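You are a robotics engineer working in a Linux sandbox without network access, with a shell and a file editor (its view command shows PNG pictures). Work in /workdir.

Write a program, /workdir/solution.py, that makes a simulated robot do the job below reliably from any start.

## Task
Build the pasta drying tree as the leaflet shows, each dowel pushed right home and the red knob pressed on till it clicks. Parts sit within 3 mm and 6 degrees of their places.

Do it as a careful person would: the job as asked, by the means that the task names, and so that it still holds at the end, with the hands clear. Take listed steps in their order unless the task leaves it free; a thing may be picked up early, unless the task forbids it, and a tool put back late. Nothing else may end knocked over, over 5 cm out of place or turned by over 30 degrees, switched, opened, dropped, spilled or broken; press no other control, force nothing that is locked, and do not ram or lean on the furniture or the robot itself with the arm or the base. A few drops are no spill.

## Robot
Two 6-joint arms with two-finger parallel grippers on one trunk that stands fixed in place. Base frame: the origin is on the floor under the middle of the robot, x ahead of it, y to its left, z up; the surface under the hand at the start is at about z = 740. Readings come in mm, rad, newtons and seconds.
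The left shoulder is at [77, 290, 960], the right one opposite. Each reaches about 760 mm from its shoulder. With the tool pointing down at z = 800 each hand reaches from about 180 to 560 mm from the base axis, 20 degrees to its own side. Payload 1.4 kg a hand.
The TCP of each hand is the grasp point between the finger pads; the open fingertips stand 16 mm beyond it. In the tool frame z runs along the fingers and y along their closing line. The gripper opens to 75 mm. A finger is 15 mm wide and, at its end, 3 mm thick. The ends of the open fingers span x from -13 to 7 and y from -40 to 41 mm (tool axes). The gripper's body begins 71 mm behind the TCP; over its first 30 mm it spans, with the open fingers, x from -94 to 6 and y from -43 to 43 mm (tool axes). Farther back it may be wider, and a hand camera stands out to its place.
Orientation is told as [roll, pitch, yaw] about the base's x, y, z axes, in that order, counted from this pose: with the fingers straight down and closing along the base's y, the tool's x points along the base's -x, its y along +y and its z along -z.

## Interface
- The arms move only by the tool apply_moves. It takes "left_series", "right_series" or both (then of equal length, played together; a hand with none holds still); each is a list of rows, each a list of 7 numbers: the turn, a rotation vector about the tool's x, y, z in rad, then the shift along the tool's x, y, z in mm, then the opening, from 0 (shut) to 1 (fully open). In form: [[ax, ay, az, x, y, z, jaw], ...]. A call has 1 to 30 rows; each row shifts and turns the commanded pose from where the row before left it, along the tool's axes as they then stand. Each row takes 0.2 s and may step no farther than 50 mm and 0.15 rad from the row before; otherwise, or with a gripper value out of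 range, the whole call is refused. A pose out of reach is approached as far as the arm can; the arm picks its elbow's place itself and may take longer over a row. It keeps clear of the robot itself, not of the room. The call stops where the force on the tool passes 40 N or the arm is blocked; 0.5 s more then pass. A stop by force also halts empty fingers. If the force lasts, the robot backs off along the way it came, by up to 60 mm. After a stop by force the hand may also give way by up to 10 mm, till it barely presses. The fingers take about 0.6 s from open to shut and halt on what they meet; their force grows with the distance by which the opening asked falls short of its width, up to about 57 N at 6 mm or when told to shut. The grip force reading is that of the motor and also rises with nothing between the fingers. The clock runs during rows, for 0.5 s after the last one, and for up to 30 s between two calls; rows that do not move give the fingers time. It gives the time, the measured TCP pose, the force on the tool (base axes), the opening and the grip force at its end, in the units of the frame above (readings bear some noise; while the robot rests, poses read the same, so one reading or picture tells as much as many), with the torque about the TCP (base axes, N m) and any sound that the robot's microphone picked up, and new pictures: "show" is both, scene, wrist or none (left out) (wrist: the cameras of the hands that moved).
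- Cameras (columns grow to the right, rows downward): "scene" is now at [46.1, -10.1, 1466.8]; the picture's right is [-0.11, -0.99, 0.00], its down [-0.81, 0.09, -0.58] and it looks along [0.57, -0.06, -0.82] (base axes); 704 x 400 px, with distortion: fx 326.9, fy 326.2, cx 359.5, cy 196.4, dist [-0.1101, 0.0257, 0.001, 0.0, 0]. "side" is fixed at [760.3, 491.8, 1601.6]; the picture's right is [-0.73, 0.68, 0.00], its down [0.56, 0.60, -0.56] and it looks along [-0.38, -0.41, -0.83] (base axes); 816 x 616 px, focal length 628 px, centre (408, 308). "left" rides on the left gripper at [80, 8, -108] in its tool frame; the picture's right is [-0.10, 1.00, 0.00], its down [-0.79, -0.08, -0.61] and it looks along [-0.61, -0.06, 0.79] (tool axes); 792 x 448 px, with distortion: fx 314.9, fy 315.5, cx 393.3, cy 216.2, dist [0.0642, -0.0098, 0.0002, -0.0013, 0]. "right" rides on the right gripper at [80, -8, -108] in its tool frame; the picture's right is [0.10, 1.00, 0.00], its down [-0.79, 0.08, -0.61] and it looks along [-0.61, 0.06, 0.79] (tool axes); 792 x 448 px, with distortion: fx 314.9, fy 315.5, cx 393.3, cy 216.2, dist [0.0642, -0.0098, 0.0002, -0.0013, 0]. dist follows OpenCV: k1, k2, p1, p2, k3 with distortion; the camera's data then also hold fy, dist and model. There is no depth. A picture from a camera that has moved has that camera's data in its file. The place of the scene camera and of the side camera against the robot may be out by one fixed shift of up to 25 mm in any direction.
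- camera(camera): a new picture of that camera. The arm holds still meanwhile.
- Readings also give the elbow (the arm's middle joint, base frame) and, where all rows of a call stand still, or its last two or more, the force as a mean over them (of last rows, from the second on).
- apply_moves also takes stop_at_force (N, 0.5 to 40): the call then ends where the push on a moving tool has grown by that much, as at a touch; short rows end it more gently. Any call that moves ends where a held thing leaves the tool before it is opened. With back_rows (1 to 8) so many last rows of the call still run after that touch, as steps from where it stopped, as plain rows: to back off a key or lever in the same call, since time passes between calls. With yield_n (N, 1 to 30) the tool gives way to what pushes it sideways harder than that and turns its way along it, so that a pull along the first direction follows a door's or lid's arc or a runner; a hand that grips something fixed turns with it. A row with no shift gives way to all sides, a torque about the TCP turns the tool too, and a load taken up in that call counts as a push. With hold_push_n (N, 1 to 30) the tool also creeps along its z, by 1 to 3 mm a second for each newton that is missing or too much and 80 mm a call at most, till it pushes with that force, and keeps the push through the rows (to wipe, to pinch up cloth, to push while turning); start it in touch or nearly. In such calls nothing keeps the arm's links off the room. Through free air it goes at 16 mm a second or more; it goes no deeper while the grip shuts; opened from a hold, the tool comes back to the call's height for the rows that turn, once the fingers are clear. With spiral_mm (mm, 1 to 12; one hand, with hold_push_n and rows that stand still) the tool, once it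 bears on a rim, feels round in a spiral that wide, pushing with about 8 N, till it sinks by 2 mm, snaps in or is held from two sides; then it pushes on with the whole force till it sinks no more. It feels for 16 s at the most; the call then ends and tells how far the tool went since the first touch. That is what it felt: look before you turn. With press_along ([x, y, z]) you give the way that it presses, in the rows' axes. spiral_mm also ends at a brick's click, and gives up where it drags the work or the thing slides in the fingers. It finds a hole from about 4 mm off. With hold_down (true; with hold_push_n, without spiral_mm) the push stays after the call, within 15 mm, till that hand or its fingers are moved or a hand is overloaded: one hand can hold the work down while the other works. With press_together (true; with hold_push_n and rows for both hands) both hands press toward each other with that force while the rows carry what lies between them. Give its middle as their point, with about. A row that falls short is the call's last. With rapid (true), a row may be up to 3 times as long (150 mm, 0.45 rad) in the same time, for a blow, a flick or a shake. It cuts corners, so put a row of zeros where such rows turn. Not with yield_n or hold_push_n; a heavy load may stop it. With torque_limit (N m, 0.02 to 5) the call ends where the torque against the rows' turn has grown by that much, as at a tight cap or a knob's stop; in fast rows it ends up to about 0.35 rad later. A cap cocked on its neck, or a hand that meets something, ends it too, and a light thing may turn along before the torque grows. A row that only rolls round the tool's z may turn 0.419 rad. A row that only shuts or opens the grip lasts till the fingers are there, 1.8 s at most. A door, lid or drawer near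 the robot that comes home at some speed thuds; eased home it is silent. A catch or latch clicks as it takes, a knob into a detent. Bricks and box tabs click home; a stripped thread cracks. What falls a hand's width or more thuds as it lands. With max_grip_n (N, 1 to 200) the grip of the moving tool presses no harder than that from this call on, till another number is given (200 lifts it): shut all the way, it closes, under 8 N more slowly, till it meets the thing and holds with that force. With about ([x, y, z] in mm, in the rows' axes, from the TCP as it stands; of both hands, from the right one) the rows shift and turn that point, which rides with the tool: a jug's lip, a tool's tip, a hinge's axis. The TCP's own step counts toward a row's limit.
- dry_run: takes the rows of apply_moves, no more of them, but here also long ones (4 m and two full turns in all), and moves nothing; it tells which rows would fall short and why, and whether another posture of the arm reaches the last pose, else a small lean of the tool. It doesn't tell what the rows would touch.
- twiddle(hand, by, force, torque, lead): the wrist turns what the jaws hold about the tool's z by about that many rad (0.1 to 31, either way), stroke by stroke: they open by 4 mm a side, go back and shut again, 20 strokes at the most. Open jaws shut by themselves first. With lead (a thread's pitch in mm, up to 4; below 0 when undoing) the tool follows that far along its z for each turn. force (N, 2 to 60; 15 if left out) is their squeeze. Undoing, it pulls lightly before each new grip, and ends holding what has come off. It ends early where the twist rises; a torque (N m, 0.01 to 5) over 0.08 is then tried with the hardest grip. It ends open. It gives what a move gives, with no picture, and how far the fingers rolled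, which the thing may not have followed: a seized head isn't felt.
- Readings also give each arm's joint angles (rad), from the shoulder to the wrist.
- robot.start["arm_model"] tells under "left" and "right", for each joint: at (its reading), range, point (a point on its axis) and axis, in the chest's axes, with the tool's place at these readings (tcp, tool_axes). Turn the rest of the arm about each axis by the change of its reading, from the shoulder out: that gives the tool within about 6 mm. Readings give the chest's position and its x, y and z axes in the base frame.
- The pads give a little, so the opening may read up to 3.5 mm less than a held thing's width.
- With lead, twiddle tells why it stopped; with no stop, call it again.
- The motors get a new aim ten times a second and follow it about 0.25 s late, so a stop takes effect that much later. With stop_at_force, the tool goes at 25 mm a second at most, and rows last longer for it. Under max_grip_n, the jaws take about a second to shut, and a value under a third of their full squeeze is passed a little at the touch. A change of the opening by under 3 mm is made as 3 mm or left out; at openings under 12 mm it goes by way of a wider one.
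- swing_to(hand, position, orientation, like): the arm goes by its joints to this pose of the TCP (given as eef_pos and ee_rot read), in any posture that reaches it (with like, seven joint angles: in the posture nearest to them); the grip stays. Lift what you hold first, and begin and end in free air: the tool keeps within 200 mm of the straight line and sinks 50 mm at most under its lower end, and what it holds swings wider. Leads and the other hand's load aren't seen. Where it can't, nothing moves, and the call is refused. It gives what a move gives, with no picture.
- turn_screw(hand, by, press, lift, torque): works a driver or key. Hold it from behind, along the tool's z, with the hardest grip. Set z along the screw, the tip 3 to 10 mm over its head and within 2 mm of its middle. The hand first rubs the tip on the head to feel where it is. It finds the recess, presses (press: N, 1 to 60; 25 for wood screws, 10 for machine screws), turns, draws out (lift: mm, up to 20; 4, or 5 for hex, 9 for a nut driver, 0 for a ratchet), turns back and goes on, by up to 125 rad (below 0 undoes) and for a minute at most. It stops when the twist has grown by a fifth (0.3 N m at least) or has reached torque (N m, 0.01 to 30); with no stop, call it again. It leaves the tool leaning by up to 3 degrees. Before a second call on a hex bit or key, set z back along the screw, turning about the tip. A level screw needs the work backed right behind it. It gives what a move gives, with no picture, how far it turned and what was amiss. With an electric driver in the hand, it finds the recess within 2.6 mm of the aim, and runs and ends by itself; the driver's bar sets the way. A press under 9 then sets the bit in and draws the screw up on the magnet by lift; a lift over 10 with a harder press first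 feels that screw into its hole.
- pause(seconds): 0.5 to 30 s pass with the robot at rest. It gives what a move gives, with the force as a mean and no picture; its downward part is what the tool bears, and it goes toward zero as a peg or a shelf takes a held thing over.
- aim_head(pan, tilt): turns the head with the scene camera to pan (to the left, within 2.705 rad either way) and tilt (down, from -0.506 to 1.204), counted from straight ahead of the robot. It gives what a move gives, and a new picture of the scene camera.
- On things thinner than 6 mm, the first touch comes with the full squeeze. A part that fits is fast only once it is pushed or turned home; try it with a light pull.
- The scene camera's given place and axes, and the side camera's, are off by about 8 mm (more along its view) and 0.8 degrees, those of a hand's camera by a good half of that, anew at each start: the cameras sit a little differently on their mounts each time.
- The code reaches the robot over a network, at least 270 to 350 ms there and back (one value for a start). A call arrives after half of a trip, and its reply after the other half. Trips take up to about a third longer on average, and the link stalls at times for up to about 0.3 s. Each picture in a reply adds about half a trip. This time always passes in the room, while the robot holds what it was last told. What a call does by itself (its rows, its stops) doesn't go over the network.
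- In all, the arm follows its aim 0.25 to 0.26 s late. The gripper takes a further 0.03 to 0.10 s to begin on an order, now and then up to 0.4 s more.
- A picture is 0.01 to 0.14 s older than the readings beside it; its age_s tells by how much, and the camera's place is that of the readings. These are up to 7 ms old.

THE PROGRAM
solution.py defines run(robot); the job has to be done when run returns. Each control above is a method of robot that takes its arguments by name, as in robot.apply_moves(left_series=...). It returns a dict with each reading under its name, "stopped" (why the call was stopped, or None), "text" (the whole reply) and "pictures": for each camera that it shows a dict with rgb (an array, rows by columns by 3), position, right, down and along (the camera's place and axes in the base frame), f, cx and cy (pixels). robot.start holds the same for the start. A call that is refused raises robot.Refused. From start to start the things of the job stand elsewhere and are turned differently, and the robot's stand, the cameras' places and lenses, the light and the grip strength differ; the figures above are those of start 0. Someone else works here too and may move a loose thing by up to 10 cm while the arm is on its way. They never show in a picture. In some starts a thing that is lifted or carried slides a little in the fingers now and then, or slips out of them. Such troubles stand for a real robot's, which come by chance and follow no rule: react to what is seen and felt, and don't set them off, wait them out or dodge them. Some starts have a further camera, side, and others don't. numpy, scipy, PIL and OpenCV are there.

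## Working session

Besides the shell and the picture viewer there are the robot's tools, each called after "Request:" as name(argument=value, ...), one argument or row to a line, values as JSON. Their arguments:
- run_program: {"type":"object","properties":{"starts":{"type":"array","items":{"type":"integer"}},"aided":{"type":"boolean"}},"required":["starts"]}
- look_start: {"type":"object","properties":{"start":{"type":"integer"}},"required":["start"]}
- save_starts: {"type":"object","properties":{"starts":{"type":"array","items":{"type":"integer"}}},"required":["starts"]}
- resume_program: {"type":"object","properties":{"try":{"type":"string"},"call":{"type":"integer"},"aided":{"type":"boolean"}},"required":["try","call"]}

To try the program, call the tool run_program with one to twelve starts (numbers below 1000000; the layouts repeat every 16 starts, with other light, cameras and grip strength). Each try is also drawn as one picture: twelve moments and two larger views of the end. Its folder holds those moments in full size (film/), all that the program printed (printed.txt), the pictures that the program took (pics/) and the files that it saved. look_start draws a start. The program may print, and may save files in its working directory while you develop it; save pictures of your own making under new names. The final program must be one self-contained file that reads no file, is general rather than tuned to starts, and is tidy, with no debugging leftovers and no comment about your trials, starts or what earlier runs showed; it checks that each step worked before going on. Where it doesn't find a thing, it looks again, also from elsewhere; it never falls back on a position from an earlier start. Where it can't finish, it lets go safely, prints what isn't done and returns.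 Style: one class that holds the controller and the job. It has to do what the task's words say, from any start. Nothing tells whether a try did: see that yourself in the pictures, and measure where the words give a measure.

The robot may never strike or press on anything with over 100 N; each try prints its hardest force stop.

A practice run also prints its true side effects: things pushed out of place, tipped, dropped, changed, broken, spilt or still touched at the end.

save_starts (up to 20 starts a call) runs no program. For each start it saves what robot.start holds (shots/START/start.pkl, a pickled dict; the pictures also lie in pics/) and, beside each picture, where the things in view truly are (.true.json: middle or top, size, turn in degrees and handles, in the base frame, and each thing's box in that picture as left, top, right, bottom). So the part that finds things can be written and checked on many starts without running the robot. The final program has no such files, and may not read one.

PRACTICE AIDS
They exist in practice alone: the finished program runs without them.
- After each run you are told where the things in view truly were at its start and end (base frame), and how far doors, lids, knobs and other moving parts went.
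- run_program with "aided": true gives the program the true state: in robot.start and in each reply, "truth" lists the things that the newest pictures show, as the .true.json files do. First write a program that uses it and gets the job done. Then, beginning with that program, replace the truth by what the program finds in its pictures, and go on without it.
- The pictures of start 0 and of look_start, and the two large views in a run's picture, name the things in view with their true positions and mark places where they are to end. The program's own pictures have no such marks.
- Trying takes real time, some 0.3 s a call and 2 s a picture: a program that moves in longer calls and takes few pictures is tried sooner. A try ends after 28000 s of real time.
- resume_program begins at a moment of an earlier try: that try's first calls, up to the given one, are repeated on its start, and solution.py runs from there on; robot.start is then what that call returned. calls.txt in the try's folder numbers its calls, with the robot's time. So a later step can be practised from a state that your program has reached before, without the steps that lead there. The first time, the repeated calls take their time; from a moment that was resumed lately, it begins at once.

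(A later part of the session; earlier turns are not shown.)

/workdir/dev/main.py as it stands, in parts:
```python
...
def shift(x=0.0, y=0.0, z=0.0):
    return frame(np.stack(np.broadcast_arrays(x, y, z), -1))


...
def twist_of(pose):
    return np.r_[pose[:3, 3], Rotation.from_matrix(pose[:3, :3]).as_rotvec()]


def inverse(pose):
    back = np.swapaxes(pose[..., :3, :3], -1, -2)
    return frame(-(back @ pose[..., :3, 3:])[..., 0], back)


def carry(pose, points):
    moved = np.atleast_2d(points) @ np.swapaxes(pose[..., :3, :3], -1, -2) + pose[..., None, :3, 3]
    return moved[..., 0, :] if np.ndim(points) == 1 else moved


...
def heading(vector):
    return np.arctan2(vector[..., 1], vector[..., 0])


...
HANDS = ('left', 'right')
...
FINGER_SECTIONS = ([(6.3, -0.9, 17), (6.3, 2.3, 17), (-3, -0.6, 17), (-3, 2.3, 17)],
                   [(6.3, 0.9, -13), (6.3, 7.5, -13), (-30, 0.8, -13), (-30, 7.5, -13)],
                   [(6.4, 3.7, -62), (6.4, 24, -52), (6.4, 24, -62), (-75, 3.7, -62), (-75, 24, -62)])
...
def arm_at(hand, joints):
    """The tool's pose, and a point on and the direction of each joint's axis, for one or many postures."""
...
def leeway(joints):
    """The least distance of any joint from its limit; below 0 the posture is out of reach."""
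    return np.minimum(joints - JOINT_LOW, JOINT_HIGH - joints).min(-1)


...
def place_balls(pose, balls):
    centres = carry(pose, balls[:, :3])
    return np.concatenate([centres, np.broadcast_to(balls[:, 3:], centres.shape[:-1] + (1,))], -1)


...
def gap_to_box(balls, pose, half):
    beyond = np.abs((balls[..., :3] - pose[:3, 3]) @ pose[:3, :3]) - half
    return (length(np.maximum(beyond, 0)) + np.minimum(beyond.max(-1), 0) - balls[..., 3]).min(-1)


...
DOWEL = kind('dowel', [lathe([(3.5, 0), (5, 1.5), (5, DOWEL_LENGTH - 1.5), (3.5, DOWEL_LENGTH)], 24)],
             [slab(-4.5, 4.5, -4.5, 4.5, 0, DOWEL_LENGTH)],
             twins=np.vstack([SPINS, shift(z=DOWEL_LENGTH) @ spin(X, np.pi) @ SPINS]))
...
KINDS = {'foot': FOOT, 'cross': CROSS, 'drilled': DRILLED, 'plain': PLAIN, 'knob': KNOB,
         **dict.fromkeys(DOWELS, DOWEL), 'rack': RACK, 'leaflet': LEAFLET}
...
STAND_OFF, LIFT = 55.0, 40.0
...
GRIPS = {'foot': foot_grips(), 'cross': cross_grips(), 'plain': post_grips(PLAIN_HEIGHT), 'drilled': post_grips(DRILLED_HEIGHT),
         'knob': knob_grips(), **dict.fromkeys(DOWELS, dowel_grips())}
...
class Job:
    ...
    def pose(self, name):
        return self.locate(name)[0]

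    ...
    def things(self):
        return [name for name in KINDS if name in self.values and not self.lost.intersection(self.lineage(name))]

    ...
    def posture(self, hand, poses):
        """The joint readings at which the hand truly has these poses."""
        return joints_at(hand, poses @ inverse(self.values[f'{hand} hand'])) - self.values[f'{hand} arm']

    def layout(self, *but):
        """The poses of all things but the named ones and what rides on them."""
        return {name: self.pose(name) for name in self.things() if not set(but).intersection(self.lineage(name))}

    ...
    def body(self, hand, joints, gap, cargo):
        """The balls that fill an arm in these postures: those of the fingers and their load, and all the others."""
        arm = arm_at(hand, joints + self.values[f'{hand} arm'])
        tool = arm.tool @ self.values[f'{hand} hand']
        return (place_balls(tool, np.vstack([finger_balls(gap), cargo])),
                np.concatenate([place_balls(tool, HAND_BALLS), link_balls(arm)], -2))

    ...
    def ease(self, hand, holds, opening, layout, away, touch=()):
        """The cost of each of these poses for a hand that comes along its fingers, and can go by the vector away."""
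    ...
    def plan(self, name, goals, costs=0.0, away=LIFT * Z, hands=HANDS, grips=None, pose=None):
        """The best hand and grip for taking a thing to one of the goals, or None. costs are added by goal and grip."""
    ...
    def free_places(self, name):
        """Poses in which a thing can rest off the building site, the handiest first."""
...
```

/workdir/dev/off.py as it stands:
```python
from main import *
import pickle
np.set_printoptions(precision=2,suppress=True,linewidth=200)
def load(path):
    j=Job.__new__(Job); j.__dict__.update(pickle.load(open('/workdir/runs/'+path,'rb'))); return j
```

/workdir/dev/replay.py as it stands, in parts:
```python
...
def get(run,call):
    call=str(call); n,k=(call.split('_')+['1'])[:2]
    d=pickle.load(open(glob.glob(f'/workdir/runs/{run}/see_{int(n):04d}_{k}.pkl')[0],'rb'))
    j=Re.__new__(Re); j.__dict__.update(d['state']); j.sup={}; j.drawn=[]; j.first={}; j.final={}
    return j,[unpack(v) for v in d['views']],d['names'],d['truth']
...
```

View /tmp/m.png

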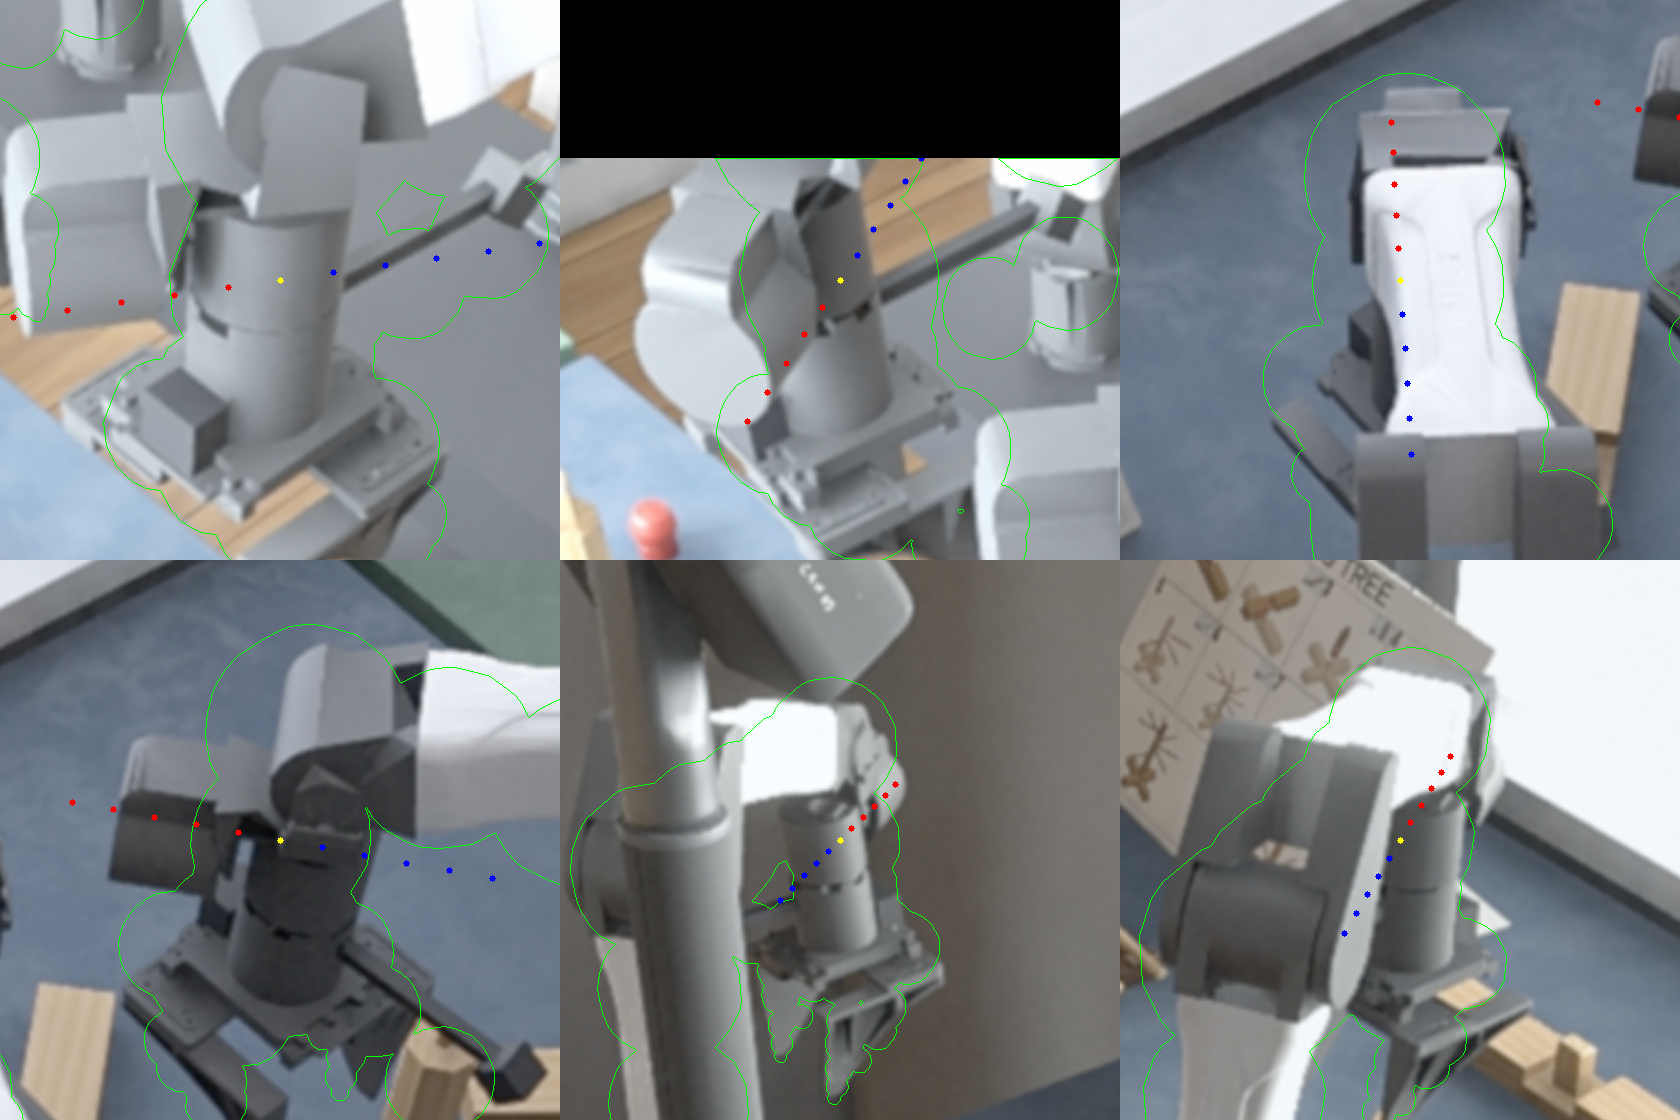

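```bash
cd /workdir/dev; f(){ sed -n "/^\[$2 /,/^\[$3 /p" ../runs/033_start$1/notes.txt | sed -E 's/ d[0-9]=([6-9][0-9]|100)//g' | cut -c1-140; }; f 6 "21[0-9]" "24[0-9]"; echo; f 5 "72[0-9]" 749; echo; f 8 "70[0-9]" "73[0-9]"; echo; f 14 "13[0-9]" "16[0-9]"; grep -n "" ../runs/033_start6/calls.txt | sed -n 222,232p | cut -c1-200
```

```text
[214 377s] see r drilled=99 plain=97  0.4s
[214 377s] GRIP drilled right p68 [ 3.  3. 55.] cost 1.0
[216 379s] see r d1=45 drilled=100 plain=96  0.4s
[218 381s] see r drilled=95 plain=87  0.3s
[221 387s] gap 39.8
[222 387s] see r d2=51 drilled=95 plain=100  0.4s
[222 387s] GRIP dowel 5 left p50@149 cost 4.3
[225 396s] see l cross=88 drilled=98 foot=96 plain=92  0.7s
[227 399s] see l cross=56 drilled=96 foot=100 plain=93  0.6s
[229 407s] FAIL dowel 1 RuntimeError('the fingers missed the dowel') take_hold:1356 < take_hold:1892 < pick_up:1384 < fetch:1486 < mount:157
[229 407s] CHECKPOINT failed
[235 416s] see r drilled=99 plain=100  0.6s
[239 432s] see s cross=97 drilled=61 foot=67 knob=99 plain=88  0.5s
[241 438s] see r cross=100 d2=37 drilled=97 foot=100 plain=76 MISSED d2 0.9s

[720 1215s] see lr cross=100 drilled=94 foot=100  1.1s
[720 1215s] refit knob 1.00 merit 85 0.2s
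[720 1215s] miss knob [-0.2  0.5  3.3] [-0.8  1.5 -0.2]
[720 1215s] true [ 1.  0. 96.] z[1031.0, 1070.0] yaw217.0 tilt3
[723 1219s] see lr cross=100 drilled=95 foot=100  1.4s
[723 1219s] refit knob 1.00 merit 84 0.3s
[723 1219s] miss knob [-0.5  0.6  3.2] [-0.3  1.7 -0.3]
[723 1219s] true [ 1.  0. 96.] z[1031.0, 1070.0] yaw217.0 tilt3
[724 1222s] lean right 3 felt -4 err 0.05
[726 1222s] see lr cross=100 drilled=95 foot=100  2.7s
[726 1222s] refit knob 0.98 merit 87 0.1s
[726 1222s] miss knob [-0.6  0.6  2.9] [ 0.3  1.1 -0.3]
[726 1222s] true [ 0.  0. 96.] z[1031.0, 1069.0] yaw217.0 tilt3
[727 1226s] lean right 6 felt -6 err 0.08
[729 1226s] see lr cross=100 drilled=92 foot=100  0.9s
[729 1226s] refit knob 0.98 merit 88 0.1s
[729 1226s] miss knob [-0.6  0.8  2.6] [ 0.1  0.9 -0. ]
[729 1226s] true [ 0. -1. 97.] z[1030.0, 1069.0] yaw218.0 tilt3
[730 1229s] lean right 9 felt -10 err 0.12
[732 1229s] see lr cross=100 drilled=94 foot=100  1.6s
[732 1229s] refit knob 1.00 merit 86 0.3s
[732 1229s] miss knob [-0.6  0.7  2.6] [ 0.1  0.4 -0. ]
[732 1229s] true [ 0.  0. 96.] z[1030.0, 1069.0] yaw218.0 tilt3
[733 1233s] TEXT ['heard: snap']
[733 1233s] lean right 12 felt -14 err 0.16
[735 1233s] see lr cross=100 drilled=94 foot=100  2.9s
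[735 1233s] refit knob 1.00 merit 85 0.5s
[735 1233s] miss knob [-0.1  0.8  1.9] [ 1.9  0.9 -0.2]
[735 1233s] true [ 0. -1. 95.] z[1030.0, 1068.0] yaw218.0 tilt1
[736 1237s] lean right 16 felt -16 err 0.21
[741 1243s] see lr cross=100 drilled=87 foot=100 knob=100 plain=100  4.4s
[741 1243s] miss knob [0.6 0.  2.5] [ 0.2 -1.1 -0.3]
[741 1243s] FAIL the knob RuntimeError('the knob is not home') mount:1592 < add_part:1708
[741 1243s] CHECKPOINT failed
[746 1265s] see s cross=97 drilled=88 foot=96 knob=95 plain=89  1.4s
[747 1265s] see s cross=99 drilled=74 foot=92 knob=95 plain=89  0.7s
[749 1271s] see r cross=99 drilled=94 foot=93 knob=89 plain=72  2.3s

[700 1352s] see lr cross=100 d3=12 d4=56 drilled=77 foot=100 MISSED d3 1.9s
[700 1352s] refit knob 1.00 merit 85 0.2s
[700 1352s] miss knob [ 0.8 -0.4  2.8] [ 0.   0.8 -0.6]
[700 1352s] true [ 0.  0. 96.] z[1031.0, 1069.0] yaw287.0 tilt3
[701 1357s] lean right 6 felt -7 err 0.08
[703 1357s] see lr cross=100 d3=44 drilled=79 foot=100  1.2s
[703 1357s] refit knob 0.99 merit 87 0.2s
[703 1357s] miss knob [ 0.8 -0.7  2.6] [-0.5  0.4 -0.7]
[703 1357s] true [ 0.  1. 96.] z[1030.0, 1069.0] yaw287.0 tilt3
[704 1360s] lean right 9 felt -10 err 0.12
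[706 1360s] see lr cross=100 d3=50 d4=55 drilled=76 foot=100  1.5s
[706 1360s] refit knob 0.99 merit 88 0.3s
[706 1360s] miss knob [ 0.8 -0.9  2.6] [-0.5  0.1 -1. ]
[706 1360s] true [ 0.  0. 96.] z[1030.0, 1069.0] yaw286.0 tilt3
[707 1364s] lean right 12 felt -14 err 0.15
[709 1364s] see lr cross=100 d3=50 drilled=77 foot=100  0.8s
[709 1364s] refit knob 1.00 merit 88 0.1s
[709 1364s] miss knob [ 0.7 -1.   2.2] [-0.4 -0.3 -1.1]
[709 1364s] true [-1.  1. 96.] z[1030.0, 1069.0] yaw286.0 tilt3
[710 1367s] lean right 15 felt -15 err 0.19
[712 1367s] see lr cross=100 d3=26 drilled=97 foot=100 MISSED d3 2.1s
[712 1367s] refit knob 0.99 merit 84 0.1s
[712 1367s] miss knob [ 0.6 -1.   1.8] [-0.3 -0.3 -1.1]
[712 1367s] true [ 0.  0. 96.] z[1029.0, 1069.0] yaw286.0 tilt3
[713 1372s] TEXT ['heard: snap']
[713 1372s] lean right 18 felt -18 err 0.22
[715 1372s] see lr cross=100 d3=40 drilled=99 foot=100 MISSED d3 1.8s
[715 1372s] refit knob 0.99 merit 79 0.1s
[715 1372s] miss knob [ 0.5 -0.2  1.1] [-0.5 -0.7 -1.1]
[715 1372s] true [ 0.  0. 96.] z[1030.0, 1067.0] yaw286.0 tilt0
[716 1376s] lean right 22 felt -22 err 0.27
[721 1383s] see lr cross=100 d3=23 d4=54 drilled=74 foot=100 knob=100 plain=82 MISSED d3 1.7s
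[721 1383s] miss knob [ 0.6 -0.3  2.2] [-0.9 -0.7 -0.9]
[721 1383s] FAIL the knob RuntimeError('the knob is not home') mount:1592 < add_part:1708
[721 1383s] CHECKPOINT failed
[724 1398s] see s cross=88 d6=56 drilled=75 foot=93 knob=98 plain=92  0.5s
[725 1398s] see s cross=88 drilled=85 foot=93 knob=98 plain=95  0.5s
[727 1405s] see r cross=100 d4=3 drilled=80 foot=97 plain=94 MISSED d4 1.2s
[727 1405s] GRIP knob left p45 [-4.  0. 25.] cost 0.9
[731 1419s] see l drilled=100 knob=100  0.4s

[132 204s] see lr drilled=66 foot=95 plain=38 MISSED plain 1.5s
[132 204s] refit cross 0.93 merit 89 0.3s
[132 204s] miss cross [ 0.7 -0.2  1.1] [-0.1 -0.3 -0.1]
[132 204s] miss cross [ 0.7  0.5 48.1] [-0.1 -0.3 -0.1]
[135 208s] see lr drilled=64 foot=95 plain=35 MISSED plain 1.1s
[135 208s] refit cross 0.95 merit 89 0.7s
[135 208s] miss cross [ 0.8  0.7 32.7] [ 0.1 -0.4 -0. ]
[135 208s] true [ 0.  0. 20.] z[772.0, 804.0] yaw179.0 tilt1
[138 212s] see lr drilled=61 foot=100 plain=38 MISSED plain 0.8s
[138 212s] refit cross 1.00 merit 85 0.4s
[138 212s] miss cross [ 0.9  0.4 19.3] [ 0.1 -0.3  0.3]
[138 212s] true [1. 0. 7.] z[759.0, 790.0] yaw180.0 tilt1
[141 216s] see lr drilled=54 foot=100 plain=34 MISSED plain 0.7s
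[141 216s] refit cross 0.27 merit 70 80 80 82 68 72 70 71 2.5s
[141 216s] FAIL the cross bar RuntimeError('the cross bar is not where it was') confirm:1295 < feel:1527 < feel:1901 < press:1558 < mount:15
[141 216s] CHECKPOINT failed
[142 221s] miss cross [ 1.3 -0.   6.1] [-2.  -0.6  0.6]
[148 239s] see s cross=87 drilled=92 foot=99 knob=95 plain=92  0.5s
[149 239s] see s cross=83 drilled=92 foot=100 knob=92 plain=92  0.8s
[151 246s] see r cross=100 drilled=57 foot=100  0.8s
[151 246s] GRIP cross left p20 [ 0. 48. 23.] cost 1.8
[154 260s] see l cross=100 drilled=75 foot=100 plain=100  0.5s
[156 262s] see l cross=100 drilled=91 foot=99  0.3s
[160 269s] gap 49.7
222:222 387.1 s camera
223:223 394.7 s apply_moves
224:224 395.8 s apply_moves
225:225 396.1 s camera
226:226 398.7 s apply_moves
227:227 399.0 s camera
228:228 401.3 s apply_moves
229:229 407.4 s apply_moves
230:230 409.0 s apply_moves
231:231 410.4 s apply_moves
232:232 412.5 s apply_moves
```

```bash
cd /workdir/dev; python3 - <<'E'
from off import *
j=load('033_start6/state_0229.pkl')
print(j.gap, j.jaw, j.joints['left'], j.aim['left'], j.force)
t=j.taken['left']; print(twist_of(inverse(j.pose(t.name)@t.plan.grip)@j.pose('left hand')))
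ends,rest=j.body('left',j.joints['left'],j.gap['left'],np.zeros((0,4)))
L=arm_at('left',j.joints['left']+j.values['left arm']).links[3]
rest=np.vstack([rest,place_balls(L,np.array([(-62,0,48,36),(-62,0,74,38.)]))])
for n,P in j.layout().items():
    g=[min(gap_to_box(b[None],P@c,h) for c,h in KINDS[n].boxes) for b in rest]
    k=np.argmin(g); print(n,round(g[k],1),k,end=' | ')
j=load('033_start3/state_0329.pkl')
L=arm_at('left',j.joints['left']+j.values['left arm']).links[3]
print([gap_to_box(b[None],j.pose('dowel 4')@DOWEL.boxes[0][0],DOWEL.boxes[0][1]) for b in place_balls(L,np.array([(-62,0,48,36),(-62,0,74,38.)]))])
E
for s in 5 6 7 8 9 10 11 13 14; do echo $s $(grep "miss knob" ../runs/033_start$s/notes.txt | tail -1); done; python3 replay.py 033_start6 225 227 239; grep -h "gap" ../runs/033_*/notes.txt | awk '{print $4}' | sort -n | uniq -c | tr '\n' ' '
```

```text
{'left': 15.3, 'right': 39.8} {'left': 0.0, 'right': 0.0} [-0.1   0.37  2.69 -0.58  0.71  1.17] [-0.1   0.38  2.69 -0.58  0.71  1.18] {'left': array([-0.6,  0.5,  0.8]), 'right': array([-0.6,  0.2,  0.1])}
[ 0.14 -1.59 -0.05 -0.   -0.   -0.01]
foot 290.8 0 | cross 196.8 1 | drilled 293.5 1 | plain 293.2 1 | knob 580.9 0 | dowel 1 250.6 8 | dowel 2 212.0 8 | dowel 3 174.2 8 | dowel 4 137.6 8 | dowel 5 43.9 7 | dowel 6 53.1 8 | dowel 7 103.3 8 | dowel 8 73.4 8 | rack 52.5 7 | leaflet 314.7 8 | [np.float64(17.087527109271434), np.float64(-9.190655068281504)]
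5 [741 1243s] miss knob [0.6 0. 2.5] [ 0.2 -1.1 -0.3]
6 [766 1470s] miss knob [-2.2 -0.1 1.9] [-0.5 3.6 0.1]
7 [739 1374s] miss knob [-0.8 0.2 1.1] [ 0.2 0.3 -1.4]
8 [783 1489s] miss knob [-0.5 0.5 1.5] [ 1.4 -0.3 -2.2]
9 [1072 2078s] miss knob [-0.8 0.2 0.8] [-0.2 0.7 -1.5]
10 [831 1553s] miss knob [-1.2 -0.4 1.2] [-0.9 -0.1 0.1]
11 [806 1449s] miss knob [-0.3 0. 1.5] [ 1.1 -1.4 -0.3]
13 [756 1368s] miss knob [-0.5 0.5 0.6] [ 0.6 -0.3 -0.2]
14 [822 1473s] miss knob [-0.3 0.1 0.5] [-0.6 -1.4 -1. ]
225 0.5s cross=85 d1=100 d2=100 d3=100 d4=98 d5=100 d6=100 d7=98 d8=100 drilled=98 foot=96 plain=92
227 0.4s cross=59 d1=100 d2=100 d3=100 d4=100 d5=100 d6=100 d7=78 d8=96 drilled=95 foot=100 plain=92
239 0.5s cross=97 d1=100 d2=96 d3=100 d4=86 d5=76 d6=61 d7=64 d8=64 drilled=60 foot=66 knob=95 plain=88
      2 8.4       2 8.5       8 8.6      44 8.7      20 8.8       2 8.9      11 9.0       3 15.7       5 15.8       1 23.6       3 23.7       2 29.0       1 29.1       3 29.2       1 29.3       1 29.4       1 29.6       5 29.8       1 29.9       1 30.0       1 39.1       2 39.2       7 39.3       6 39.4       8 39.6      43 39.7      35 39.8      31 39.9      11 40.0       2 49.6       6 49.7       6 49.8 
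```

View /tmp/m.png

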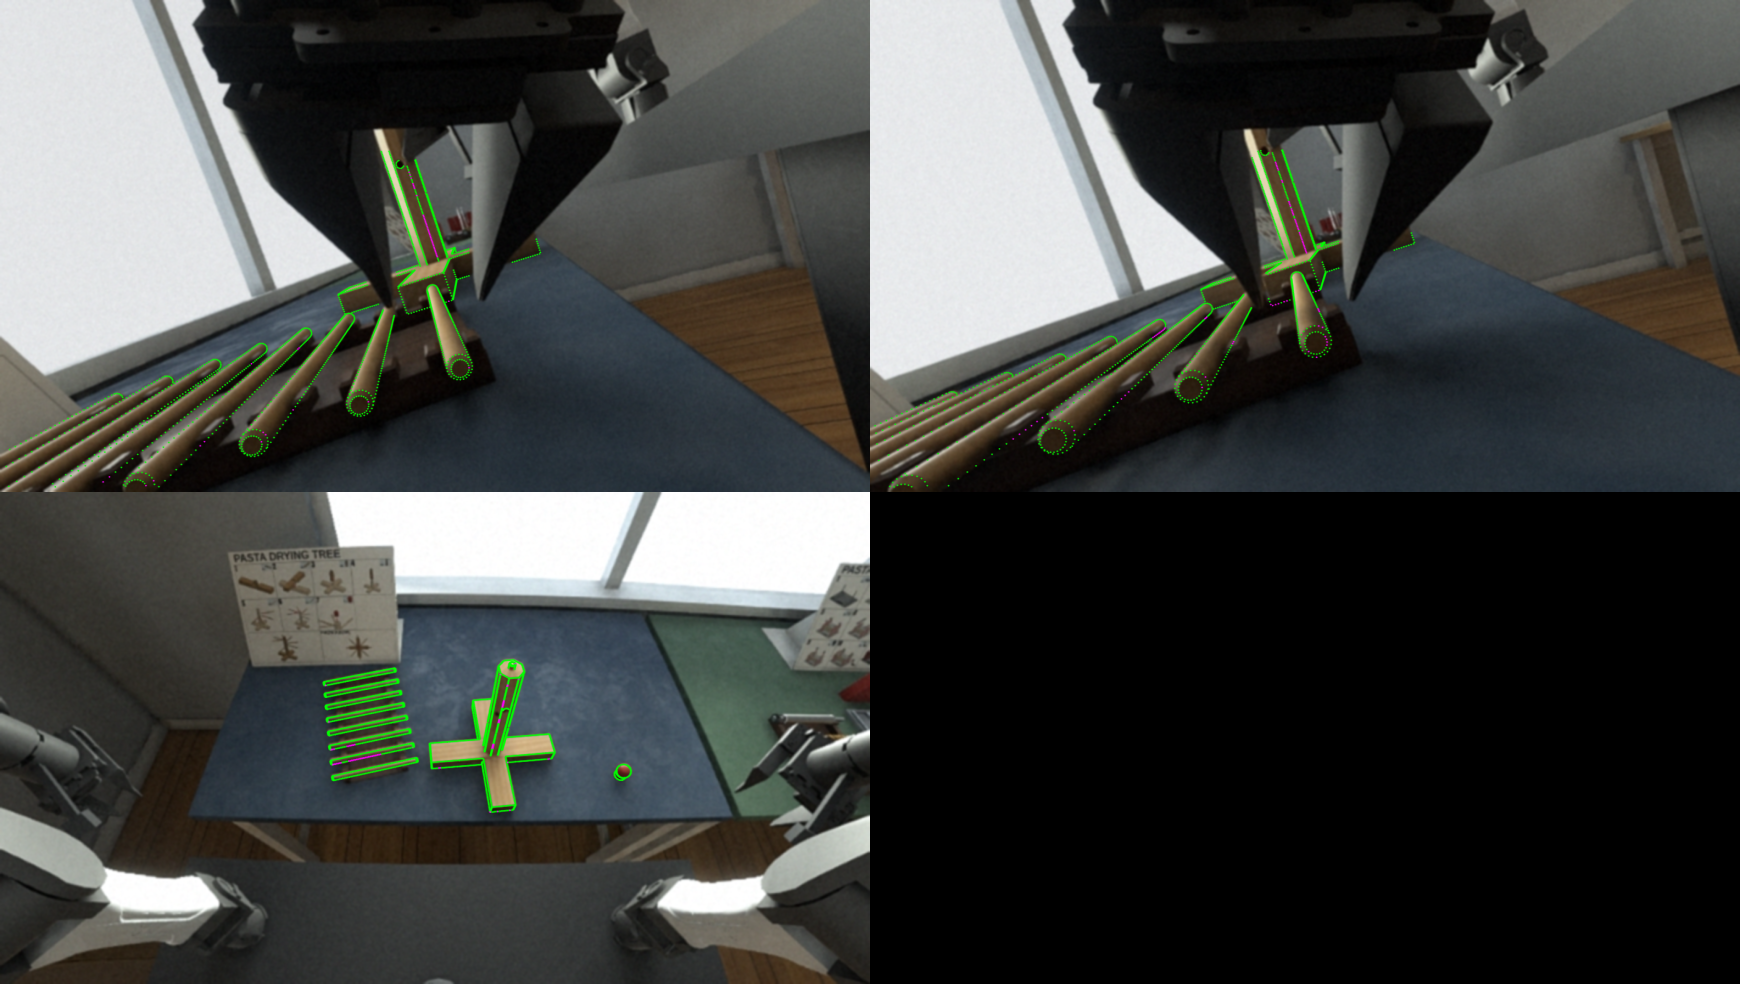

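```bash
cd /workdir/dev; sed -n 243,262p ../runs/033_start6/calls.txt | tr '\n' '|'; sed -n "/^\[24[0-9] /,/^\[27[0-9] /p" ../runs/033_start6/notes.txt | grep -E "GRIP|gap"; grep -h "GRIP dowel" ../runs/033_*/notes.txt | awk '{print $7}' | sort | uniq -c | tr '\n' ' '; python3 - <<'E'
from replay import *
j=load('033_start6/state_0229.pkl')
R=j.pose('rack'); 
print(carry(inverse(R),carry(j.pose('dowel 5'),np.array([[0,0,0],[0,0,190.]]))))
H=inverse(R)@j.pose('left hand'); print(H)
for sec in FINGER_SECTIONS[:2]: print(carry(H,np.array(sec)+(0,7.5,0)))
for c in (227,239):
    j,views,names,truth=get('033_start6',c)
    print([(t['name'],t['centre'],t['yaw'],t['size']) for t in truth if 'dowel' in t['name']][:2],[(t['centre'],t['yaw'],t['size']) for t in truth if 'rest' in t['name']])
j,views,names,truth=get('033_start6',227)
im=np.clip(255*(views[0].image/255)**0.5,0,255).astype(np.uint8)[::-1,::-1][200:400,280:520]
cv2.imwrite('/tmp/m.png',cv2.resize(im,None,fx=5,fy=5,interpolation=cv2.INTER_CUBIC)[...,::-1])
E
```

```text
243 449.2 s apply_moves|244 449.5 s camera|245 454.9 s apply_moves|246 460.8 s apply_moves|247 461.2 s camera|248 463.6 s apply_moves|249 463.9 s camera|250 466.0 s apply_moves|251 467.2 s apply_moves|252 468.8 s apply_moves|253 469.1 s camera|254 476.7 s apply_moves|255 477.1 s camera|256 479.6 s apply_moves|257 480.0 s camera|258 482.4 s apply_moves|259 483.6 s apply_moves|260 484.8 s apply_moves|261 486.1 s apply_moves|262 487.8 s apply_moves|[244 449s] GRIP drilled right p68 [ 3.  3. 55.] cost 1.0
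[252 469s] gap 39.8
[253 469s] GRIP dowel 5 left p50@139 cost 4.5
[262 488s] gap 8.6
      1 p25@117       1 p25@127       1 p30@128       3 p30@138       2 p35@128       2 p35@138       2 p40@118       7 p40@128      15 p40@138       2 p45@119       3 p45@129      14 p45@139       5 p50@129      38 p50@139       1 p50@149 [[-93.69 141.74  20.92]
 [ 96.3  140.2   21.39]]
[[  0.64  -0.    -0.77  55.27]
 [ -0.2   -0.97  -0.16 143.4 ]
 [ -0.74   0.25  -0.62  25.84]
 [  0.     0.     0.     1.  ]]
[[ 46.27 133.05  12.28]
 [ 46.26 129.96  13.09]
 [ 40.3  134.58  19.25]
 [ 40.29 131.78  19.98]]
[[ 69.26 136.13  31.38]
 [ 69.25 129.74  33.05]
 [ 45.96 143.33  58.26]
 [ 45.94 136.85  59.96]]
[('dowel', [386.0, 144.0, 761.0], -75.0, [190.0, 10.0, 10.0]), ('dowel', [424.0, 154.0, 761.0], -75.0, [190.0, 10.0, 10.0])] [([521.0, 180.0, 751.0], -75.0, [144.0, 308.0, 23.0])]
[('dowel', [388.0, 145.0, 761.0], -76.0, [190.0, 10.0, 10.0]), ('dowel', [429.0, 155.0, 761.0], -76.0, [190.0, 10.0, 10.0])] []
```

View /tmp/m.png

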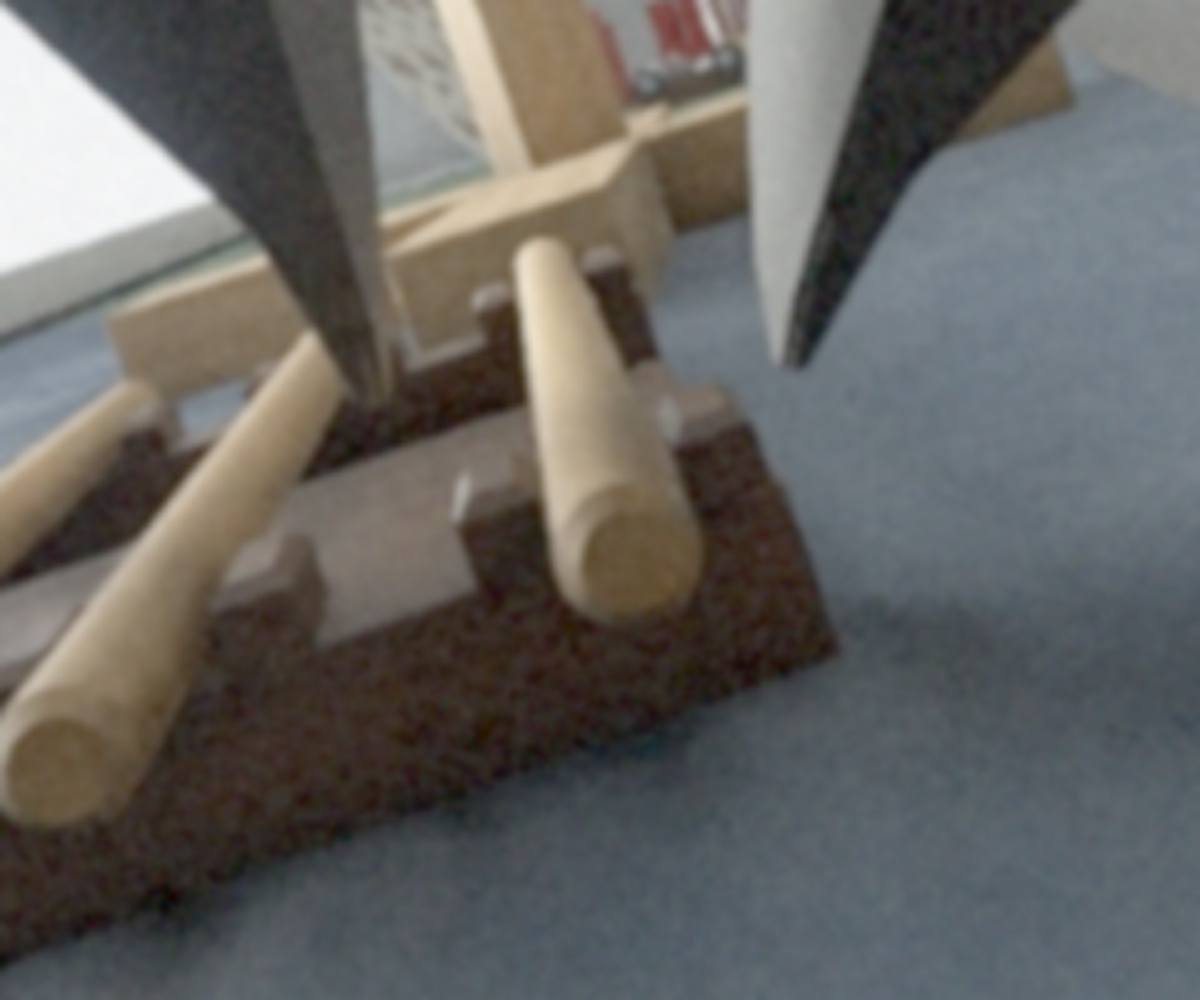

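```bash
cd /workdir/dev; grep -E "STEP|GRIP|FAIL" ../runs/033_start4/notes.txt | head -12 | cut -c1-120; python3 - <<'E'
from off import *
j=load('033_start4/state_0090.pkl')
for n in j.things(): print(n,j.pose(n)[:3,3],np.degrees(heading(j.pose(n)[:3,0])).round(),end=' | ')
g=GRIPS['cross']
for h in HANDS:
    print(h,j.values[h+' arm']*57)
    holds=j.pose('cross')@g.poses
    joints=j.posture(h,np.array([holds,holds@shift(z=-STAND_OFF),shift(z=LIFT)@holds]))
    lw=leeway(joints).min(0); ok=lw>0.02
    room=j.room(h,joints[:2],g.opening,j.layout(),touch=['cross'])
    for k in np.argsort(-lw)[:8]: print('  ',g.poses[k][:3,3],np.degrees(np.arccos(-g.poses[k][2,2])).round(),lw[k].round(2),room[:,k],joints[0,k])
    print(np.isfinite(j.ease(h,holds,g.opening,j.layout(),LIFT*Z,['cross'])).sum())
print(len(j.free_places('cross')))
E
cat hist.py; python3 - <<'E'
import pickle,glob,sys
sys.path.insert(0,'/workdir/dev')
for s in (14,6,9):
  last=None
  for f in sorted(glob.glob(f'/workdir/runs/033_start{s}/see_*_1.pkl'))[::3]:
    try: d=pickle.load(open(f,'rb'))
    except Exception as e: print(e); break
    r=[(t['centre'][:2],t['yaw']) for t in d['truth'] or [] if 'rest' in t['name']]
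    if r and r!=last: print(s,f[-10:-6],r,end=' '); last=r
  print()
E
```

```text
[0 0s] STEP finding the parts
[10 16s] STEP the foot bar
[14 33s] GRIP plain right p16 [-1.  0. 68.] cost 0.3
[38 79s] GRIP knob right p10 [-1.  0. 26.] cost 0.3
[61 120s] GRIP foot right p38 [ 0.  3. 50.] cost 1.4
[85 161s] STEP the cross bar
[90 177s] FAIL the cross bar RuntimeError('no hand reaches the cross bar') tow:1468 < tow:1855 < put_aside:1440 < fetch:
[99 210s] FAIL the cross bar RuntimeError('no hand reaches the cross bar') tow:1468 < tow:1855 < put_aside:1440 < fetch:
[107 240s] FAIL the cross bar RuntimeError('no hand reaches the cross bar') tow:1468 < tow:1855 < put_aside:1440 < fetch
[115 270s] FAIL the cross bar RuntimeError('no hand reaches the cross bar') tow:1468 < tow:1855 < put_aside:1440 < fetch
[123 301s] FAIL the cross bar RuntimeError('no hand reaches the cross bar') tow:1468 < tow:1855 < put_aside:1440 < fetch
[131 331s] FAIL the cross bar RuntimeError('no hand reaches the cross bar') tow:1468 < tow:1855 < put_aside:1440 < fetch
foot [408.18 -67.24 740.  ] 128.0 | cross [225.65  46.01 739.95] -180.0 | drilled [ 295.19 -359.68  739.97] 38.0 | plain [ 412.51 -296.3   740.  ] -2.0 | knob [ 351.2  -478.4   740.04] -30.0 | dowel 1 [479.18 239.58 761.08] 86.0 | dowel 2 [439.25 244.53 761.07] -101.0 | dowel 3 [399.31 249.5  761.12] -40.0 | dowel 4 [359.28 254.32 761.04] -85.0 | dowel 5 [319.57 259.64 760.97] 83.0 | dowel 6 [279.71 264.73 760.96] 83.0 | dowel 7 [240.09 270.02 760.94] 86.0 | dowel 8 [200.41 276.33 760.95] 84.0 | rack [351.95 351.66 740.  ] 83.0 | leaflet [598.59 323.28 740.  ] -11.0 | left [-3.23 -1.88  1.99 -2.54  2.04 -0.64]
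   [ -0.   113.29  22.7 ] 20.0 1.01 [-7.2  -7.11] [-1.08  0.67  1.86  0.34  0.1   0.42]
   [-0.   83.29 22.7 ] 20.0 0.89 [-7.2  -7.12] [-1.05  0.6   1.99  0.28  0.11  0.46]
   [-0.   45.13 22.92] 10.0 0.86 [-7.21 -7.12] [-1.04  0.6   1.97  0.46  0.04  0.48]
   [-0.   59.13 22.92] 10.0 0.84 [-7.21 -7.12] [-1.05  0.64  1.91  0.49  0.03  0.47]
   [-0.   84.13 22.92] 10.0 0.8 [-7.2  -7.11] [-1.08  0.7   1.79  0.54  0.03  0.44]
   [-0.   58.29 22.7 ] 20.0 0.79 [-7.21 -7.13] [-1.01  0.54  2.1   0.24  0.12  0.49]
   [ -0.   112.5   22.33] 30.0 0.78 [-7.2  -7.13] [-1.04  0.59  2.05  0.06  0.18  0.43]
   [ -0.   114.13  22.92] 10.0 0.75 [-7.19 -7.1 ] [-1.11  0.78  1.64  0.61  0.03  0.41]
0
right [-1.11  0.81  0.38  4.55  1.53 -1.76]
   [  0.   -58.29  22.7 ] 20.0 1.09 [-7.24 -7.15] [ 1.19  0.72  1.71  0.28 -0.16 -0.35]
   [  0.   -44.29  22.7 ] 20.0 1.08 [-7.24 -7.14] [ 1.17  0.68  1.78  0.25 -0.17 -0.36]
   [   0.   -112.5    22.33] 30.0 1.07 [-7.26 -7.17] [ 1.21  0.78  1.65  0.12 -0.22 -0.3 ]
   [  0.   -83.29  22.7 ] 20.0 1.04 [-7.25 -7.16] [ 1.21  0.79  1.57  0.35 -0.16 -0.33]
   [  0.   -82.5   22.33] 30.0 1.0 [-7.25 -7.16] [ 1.18  0.7   1.81  0.05 -0.23 -0.33]
   [   0.   -111.79   21.83] 40.0 0.9 [-7.23 -7.18] [ 1.18  0.72  1.86 -0.2  -0.29 -0.29]
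   [ 0.   46.87 22.92] 10.0 0.9 [-7.21 -7.12] [ 1.1   0.55  2.    0.33 -0.11 -0.45]
   [  0.   -57.5   22.33] 30.0 0.89 [-7.24 -7.15] [ 1.16  0.64  1.93 -0.   -0.24 -0.35]
0
58
"""hist.py RUN NAME FROM TO: model against truth before each look"""
from replay import *
TRUE={'foot':'pegged foot bar','cross':'cross bar','plain':'plain post','drilled':'drilled post','knob':'top knob'}
run,name,a,b=sys.argv[1],sys.argv[2].replace('_',' '),int(sys.argv[3]),int(sys.argv[4])
for f in sorted(glob.glob(f'/workdir/runs/{run}*/see_*_1.pkl')):
    n=int(f.split('_')[-2])
    if a<=n<=b:
        d=pickle.load(open(f,'rb')); j=Job.__new__(Job); j.__dict__.update(d['state'])
        P=j.pose(name); c=carry(P,KINDS[name].middle)
        T=[t for t in d['truth'] if t['name']==TRUE.get(name,'dowel')]
        t=min(T,key=lambda t:length(t['centre']-c),default=None)
        ax=P[:3,2] if name in DOWELS else P[:3,0]
        print(n,''.join(v['camera'][0] for v in d['views']),j.parents[name],'model',c.round(),'yaw %.0f'%np.degrees(heading(ax)),'slope %.1f'%np.degrees(np.arcsin(ax[2])),'| true',t and (t['centre'],t['yaw'],t['tilt'],t['foot_top_z']),'gap',j.gap)
14 0010 [([501.0, 439.0], -101.0)] 14 0551 [([498.0, 439.0], -101.0)] 14 0605 [([498.0, 440.0], -101.0)] 14 0678 [([494.0, 441.0], -102.0)] 14 0742 [([492.0, 442.0], -102.0)] 
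6 0040 [([521.0, 180.0], -75.0)] 6 0235 [([525.0, 179.0], -76.0)] 6 0327 [([527.0, 179.0], -76.0)] 6 0392 [([526.0, 179.0], -76.0)] 6 0580 [([525.0, 179.0], -76.0)] 6 0635 [([526.0, 179.0], -76.0)] 6 0700 [([523.0, 178.0], -76.0)] 
9 0010 [([516.0, 406.0], -93.0)] 9 0410 [([517.0, 406.0], -93.0)] 9 0553 [([519.0, 406.0], -93.0)] 9 0606 [([517.0, 406.0], -93.0)] 9 0971 [([519.0, 406.0], -93.0)] 
```

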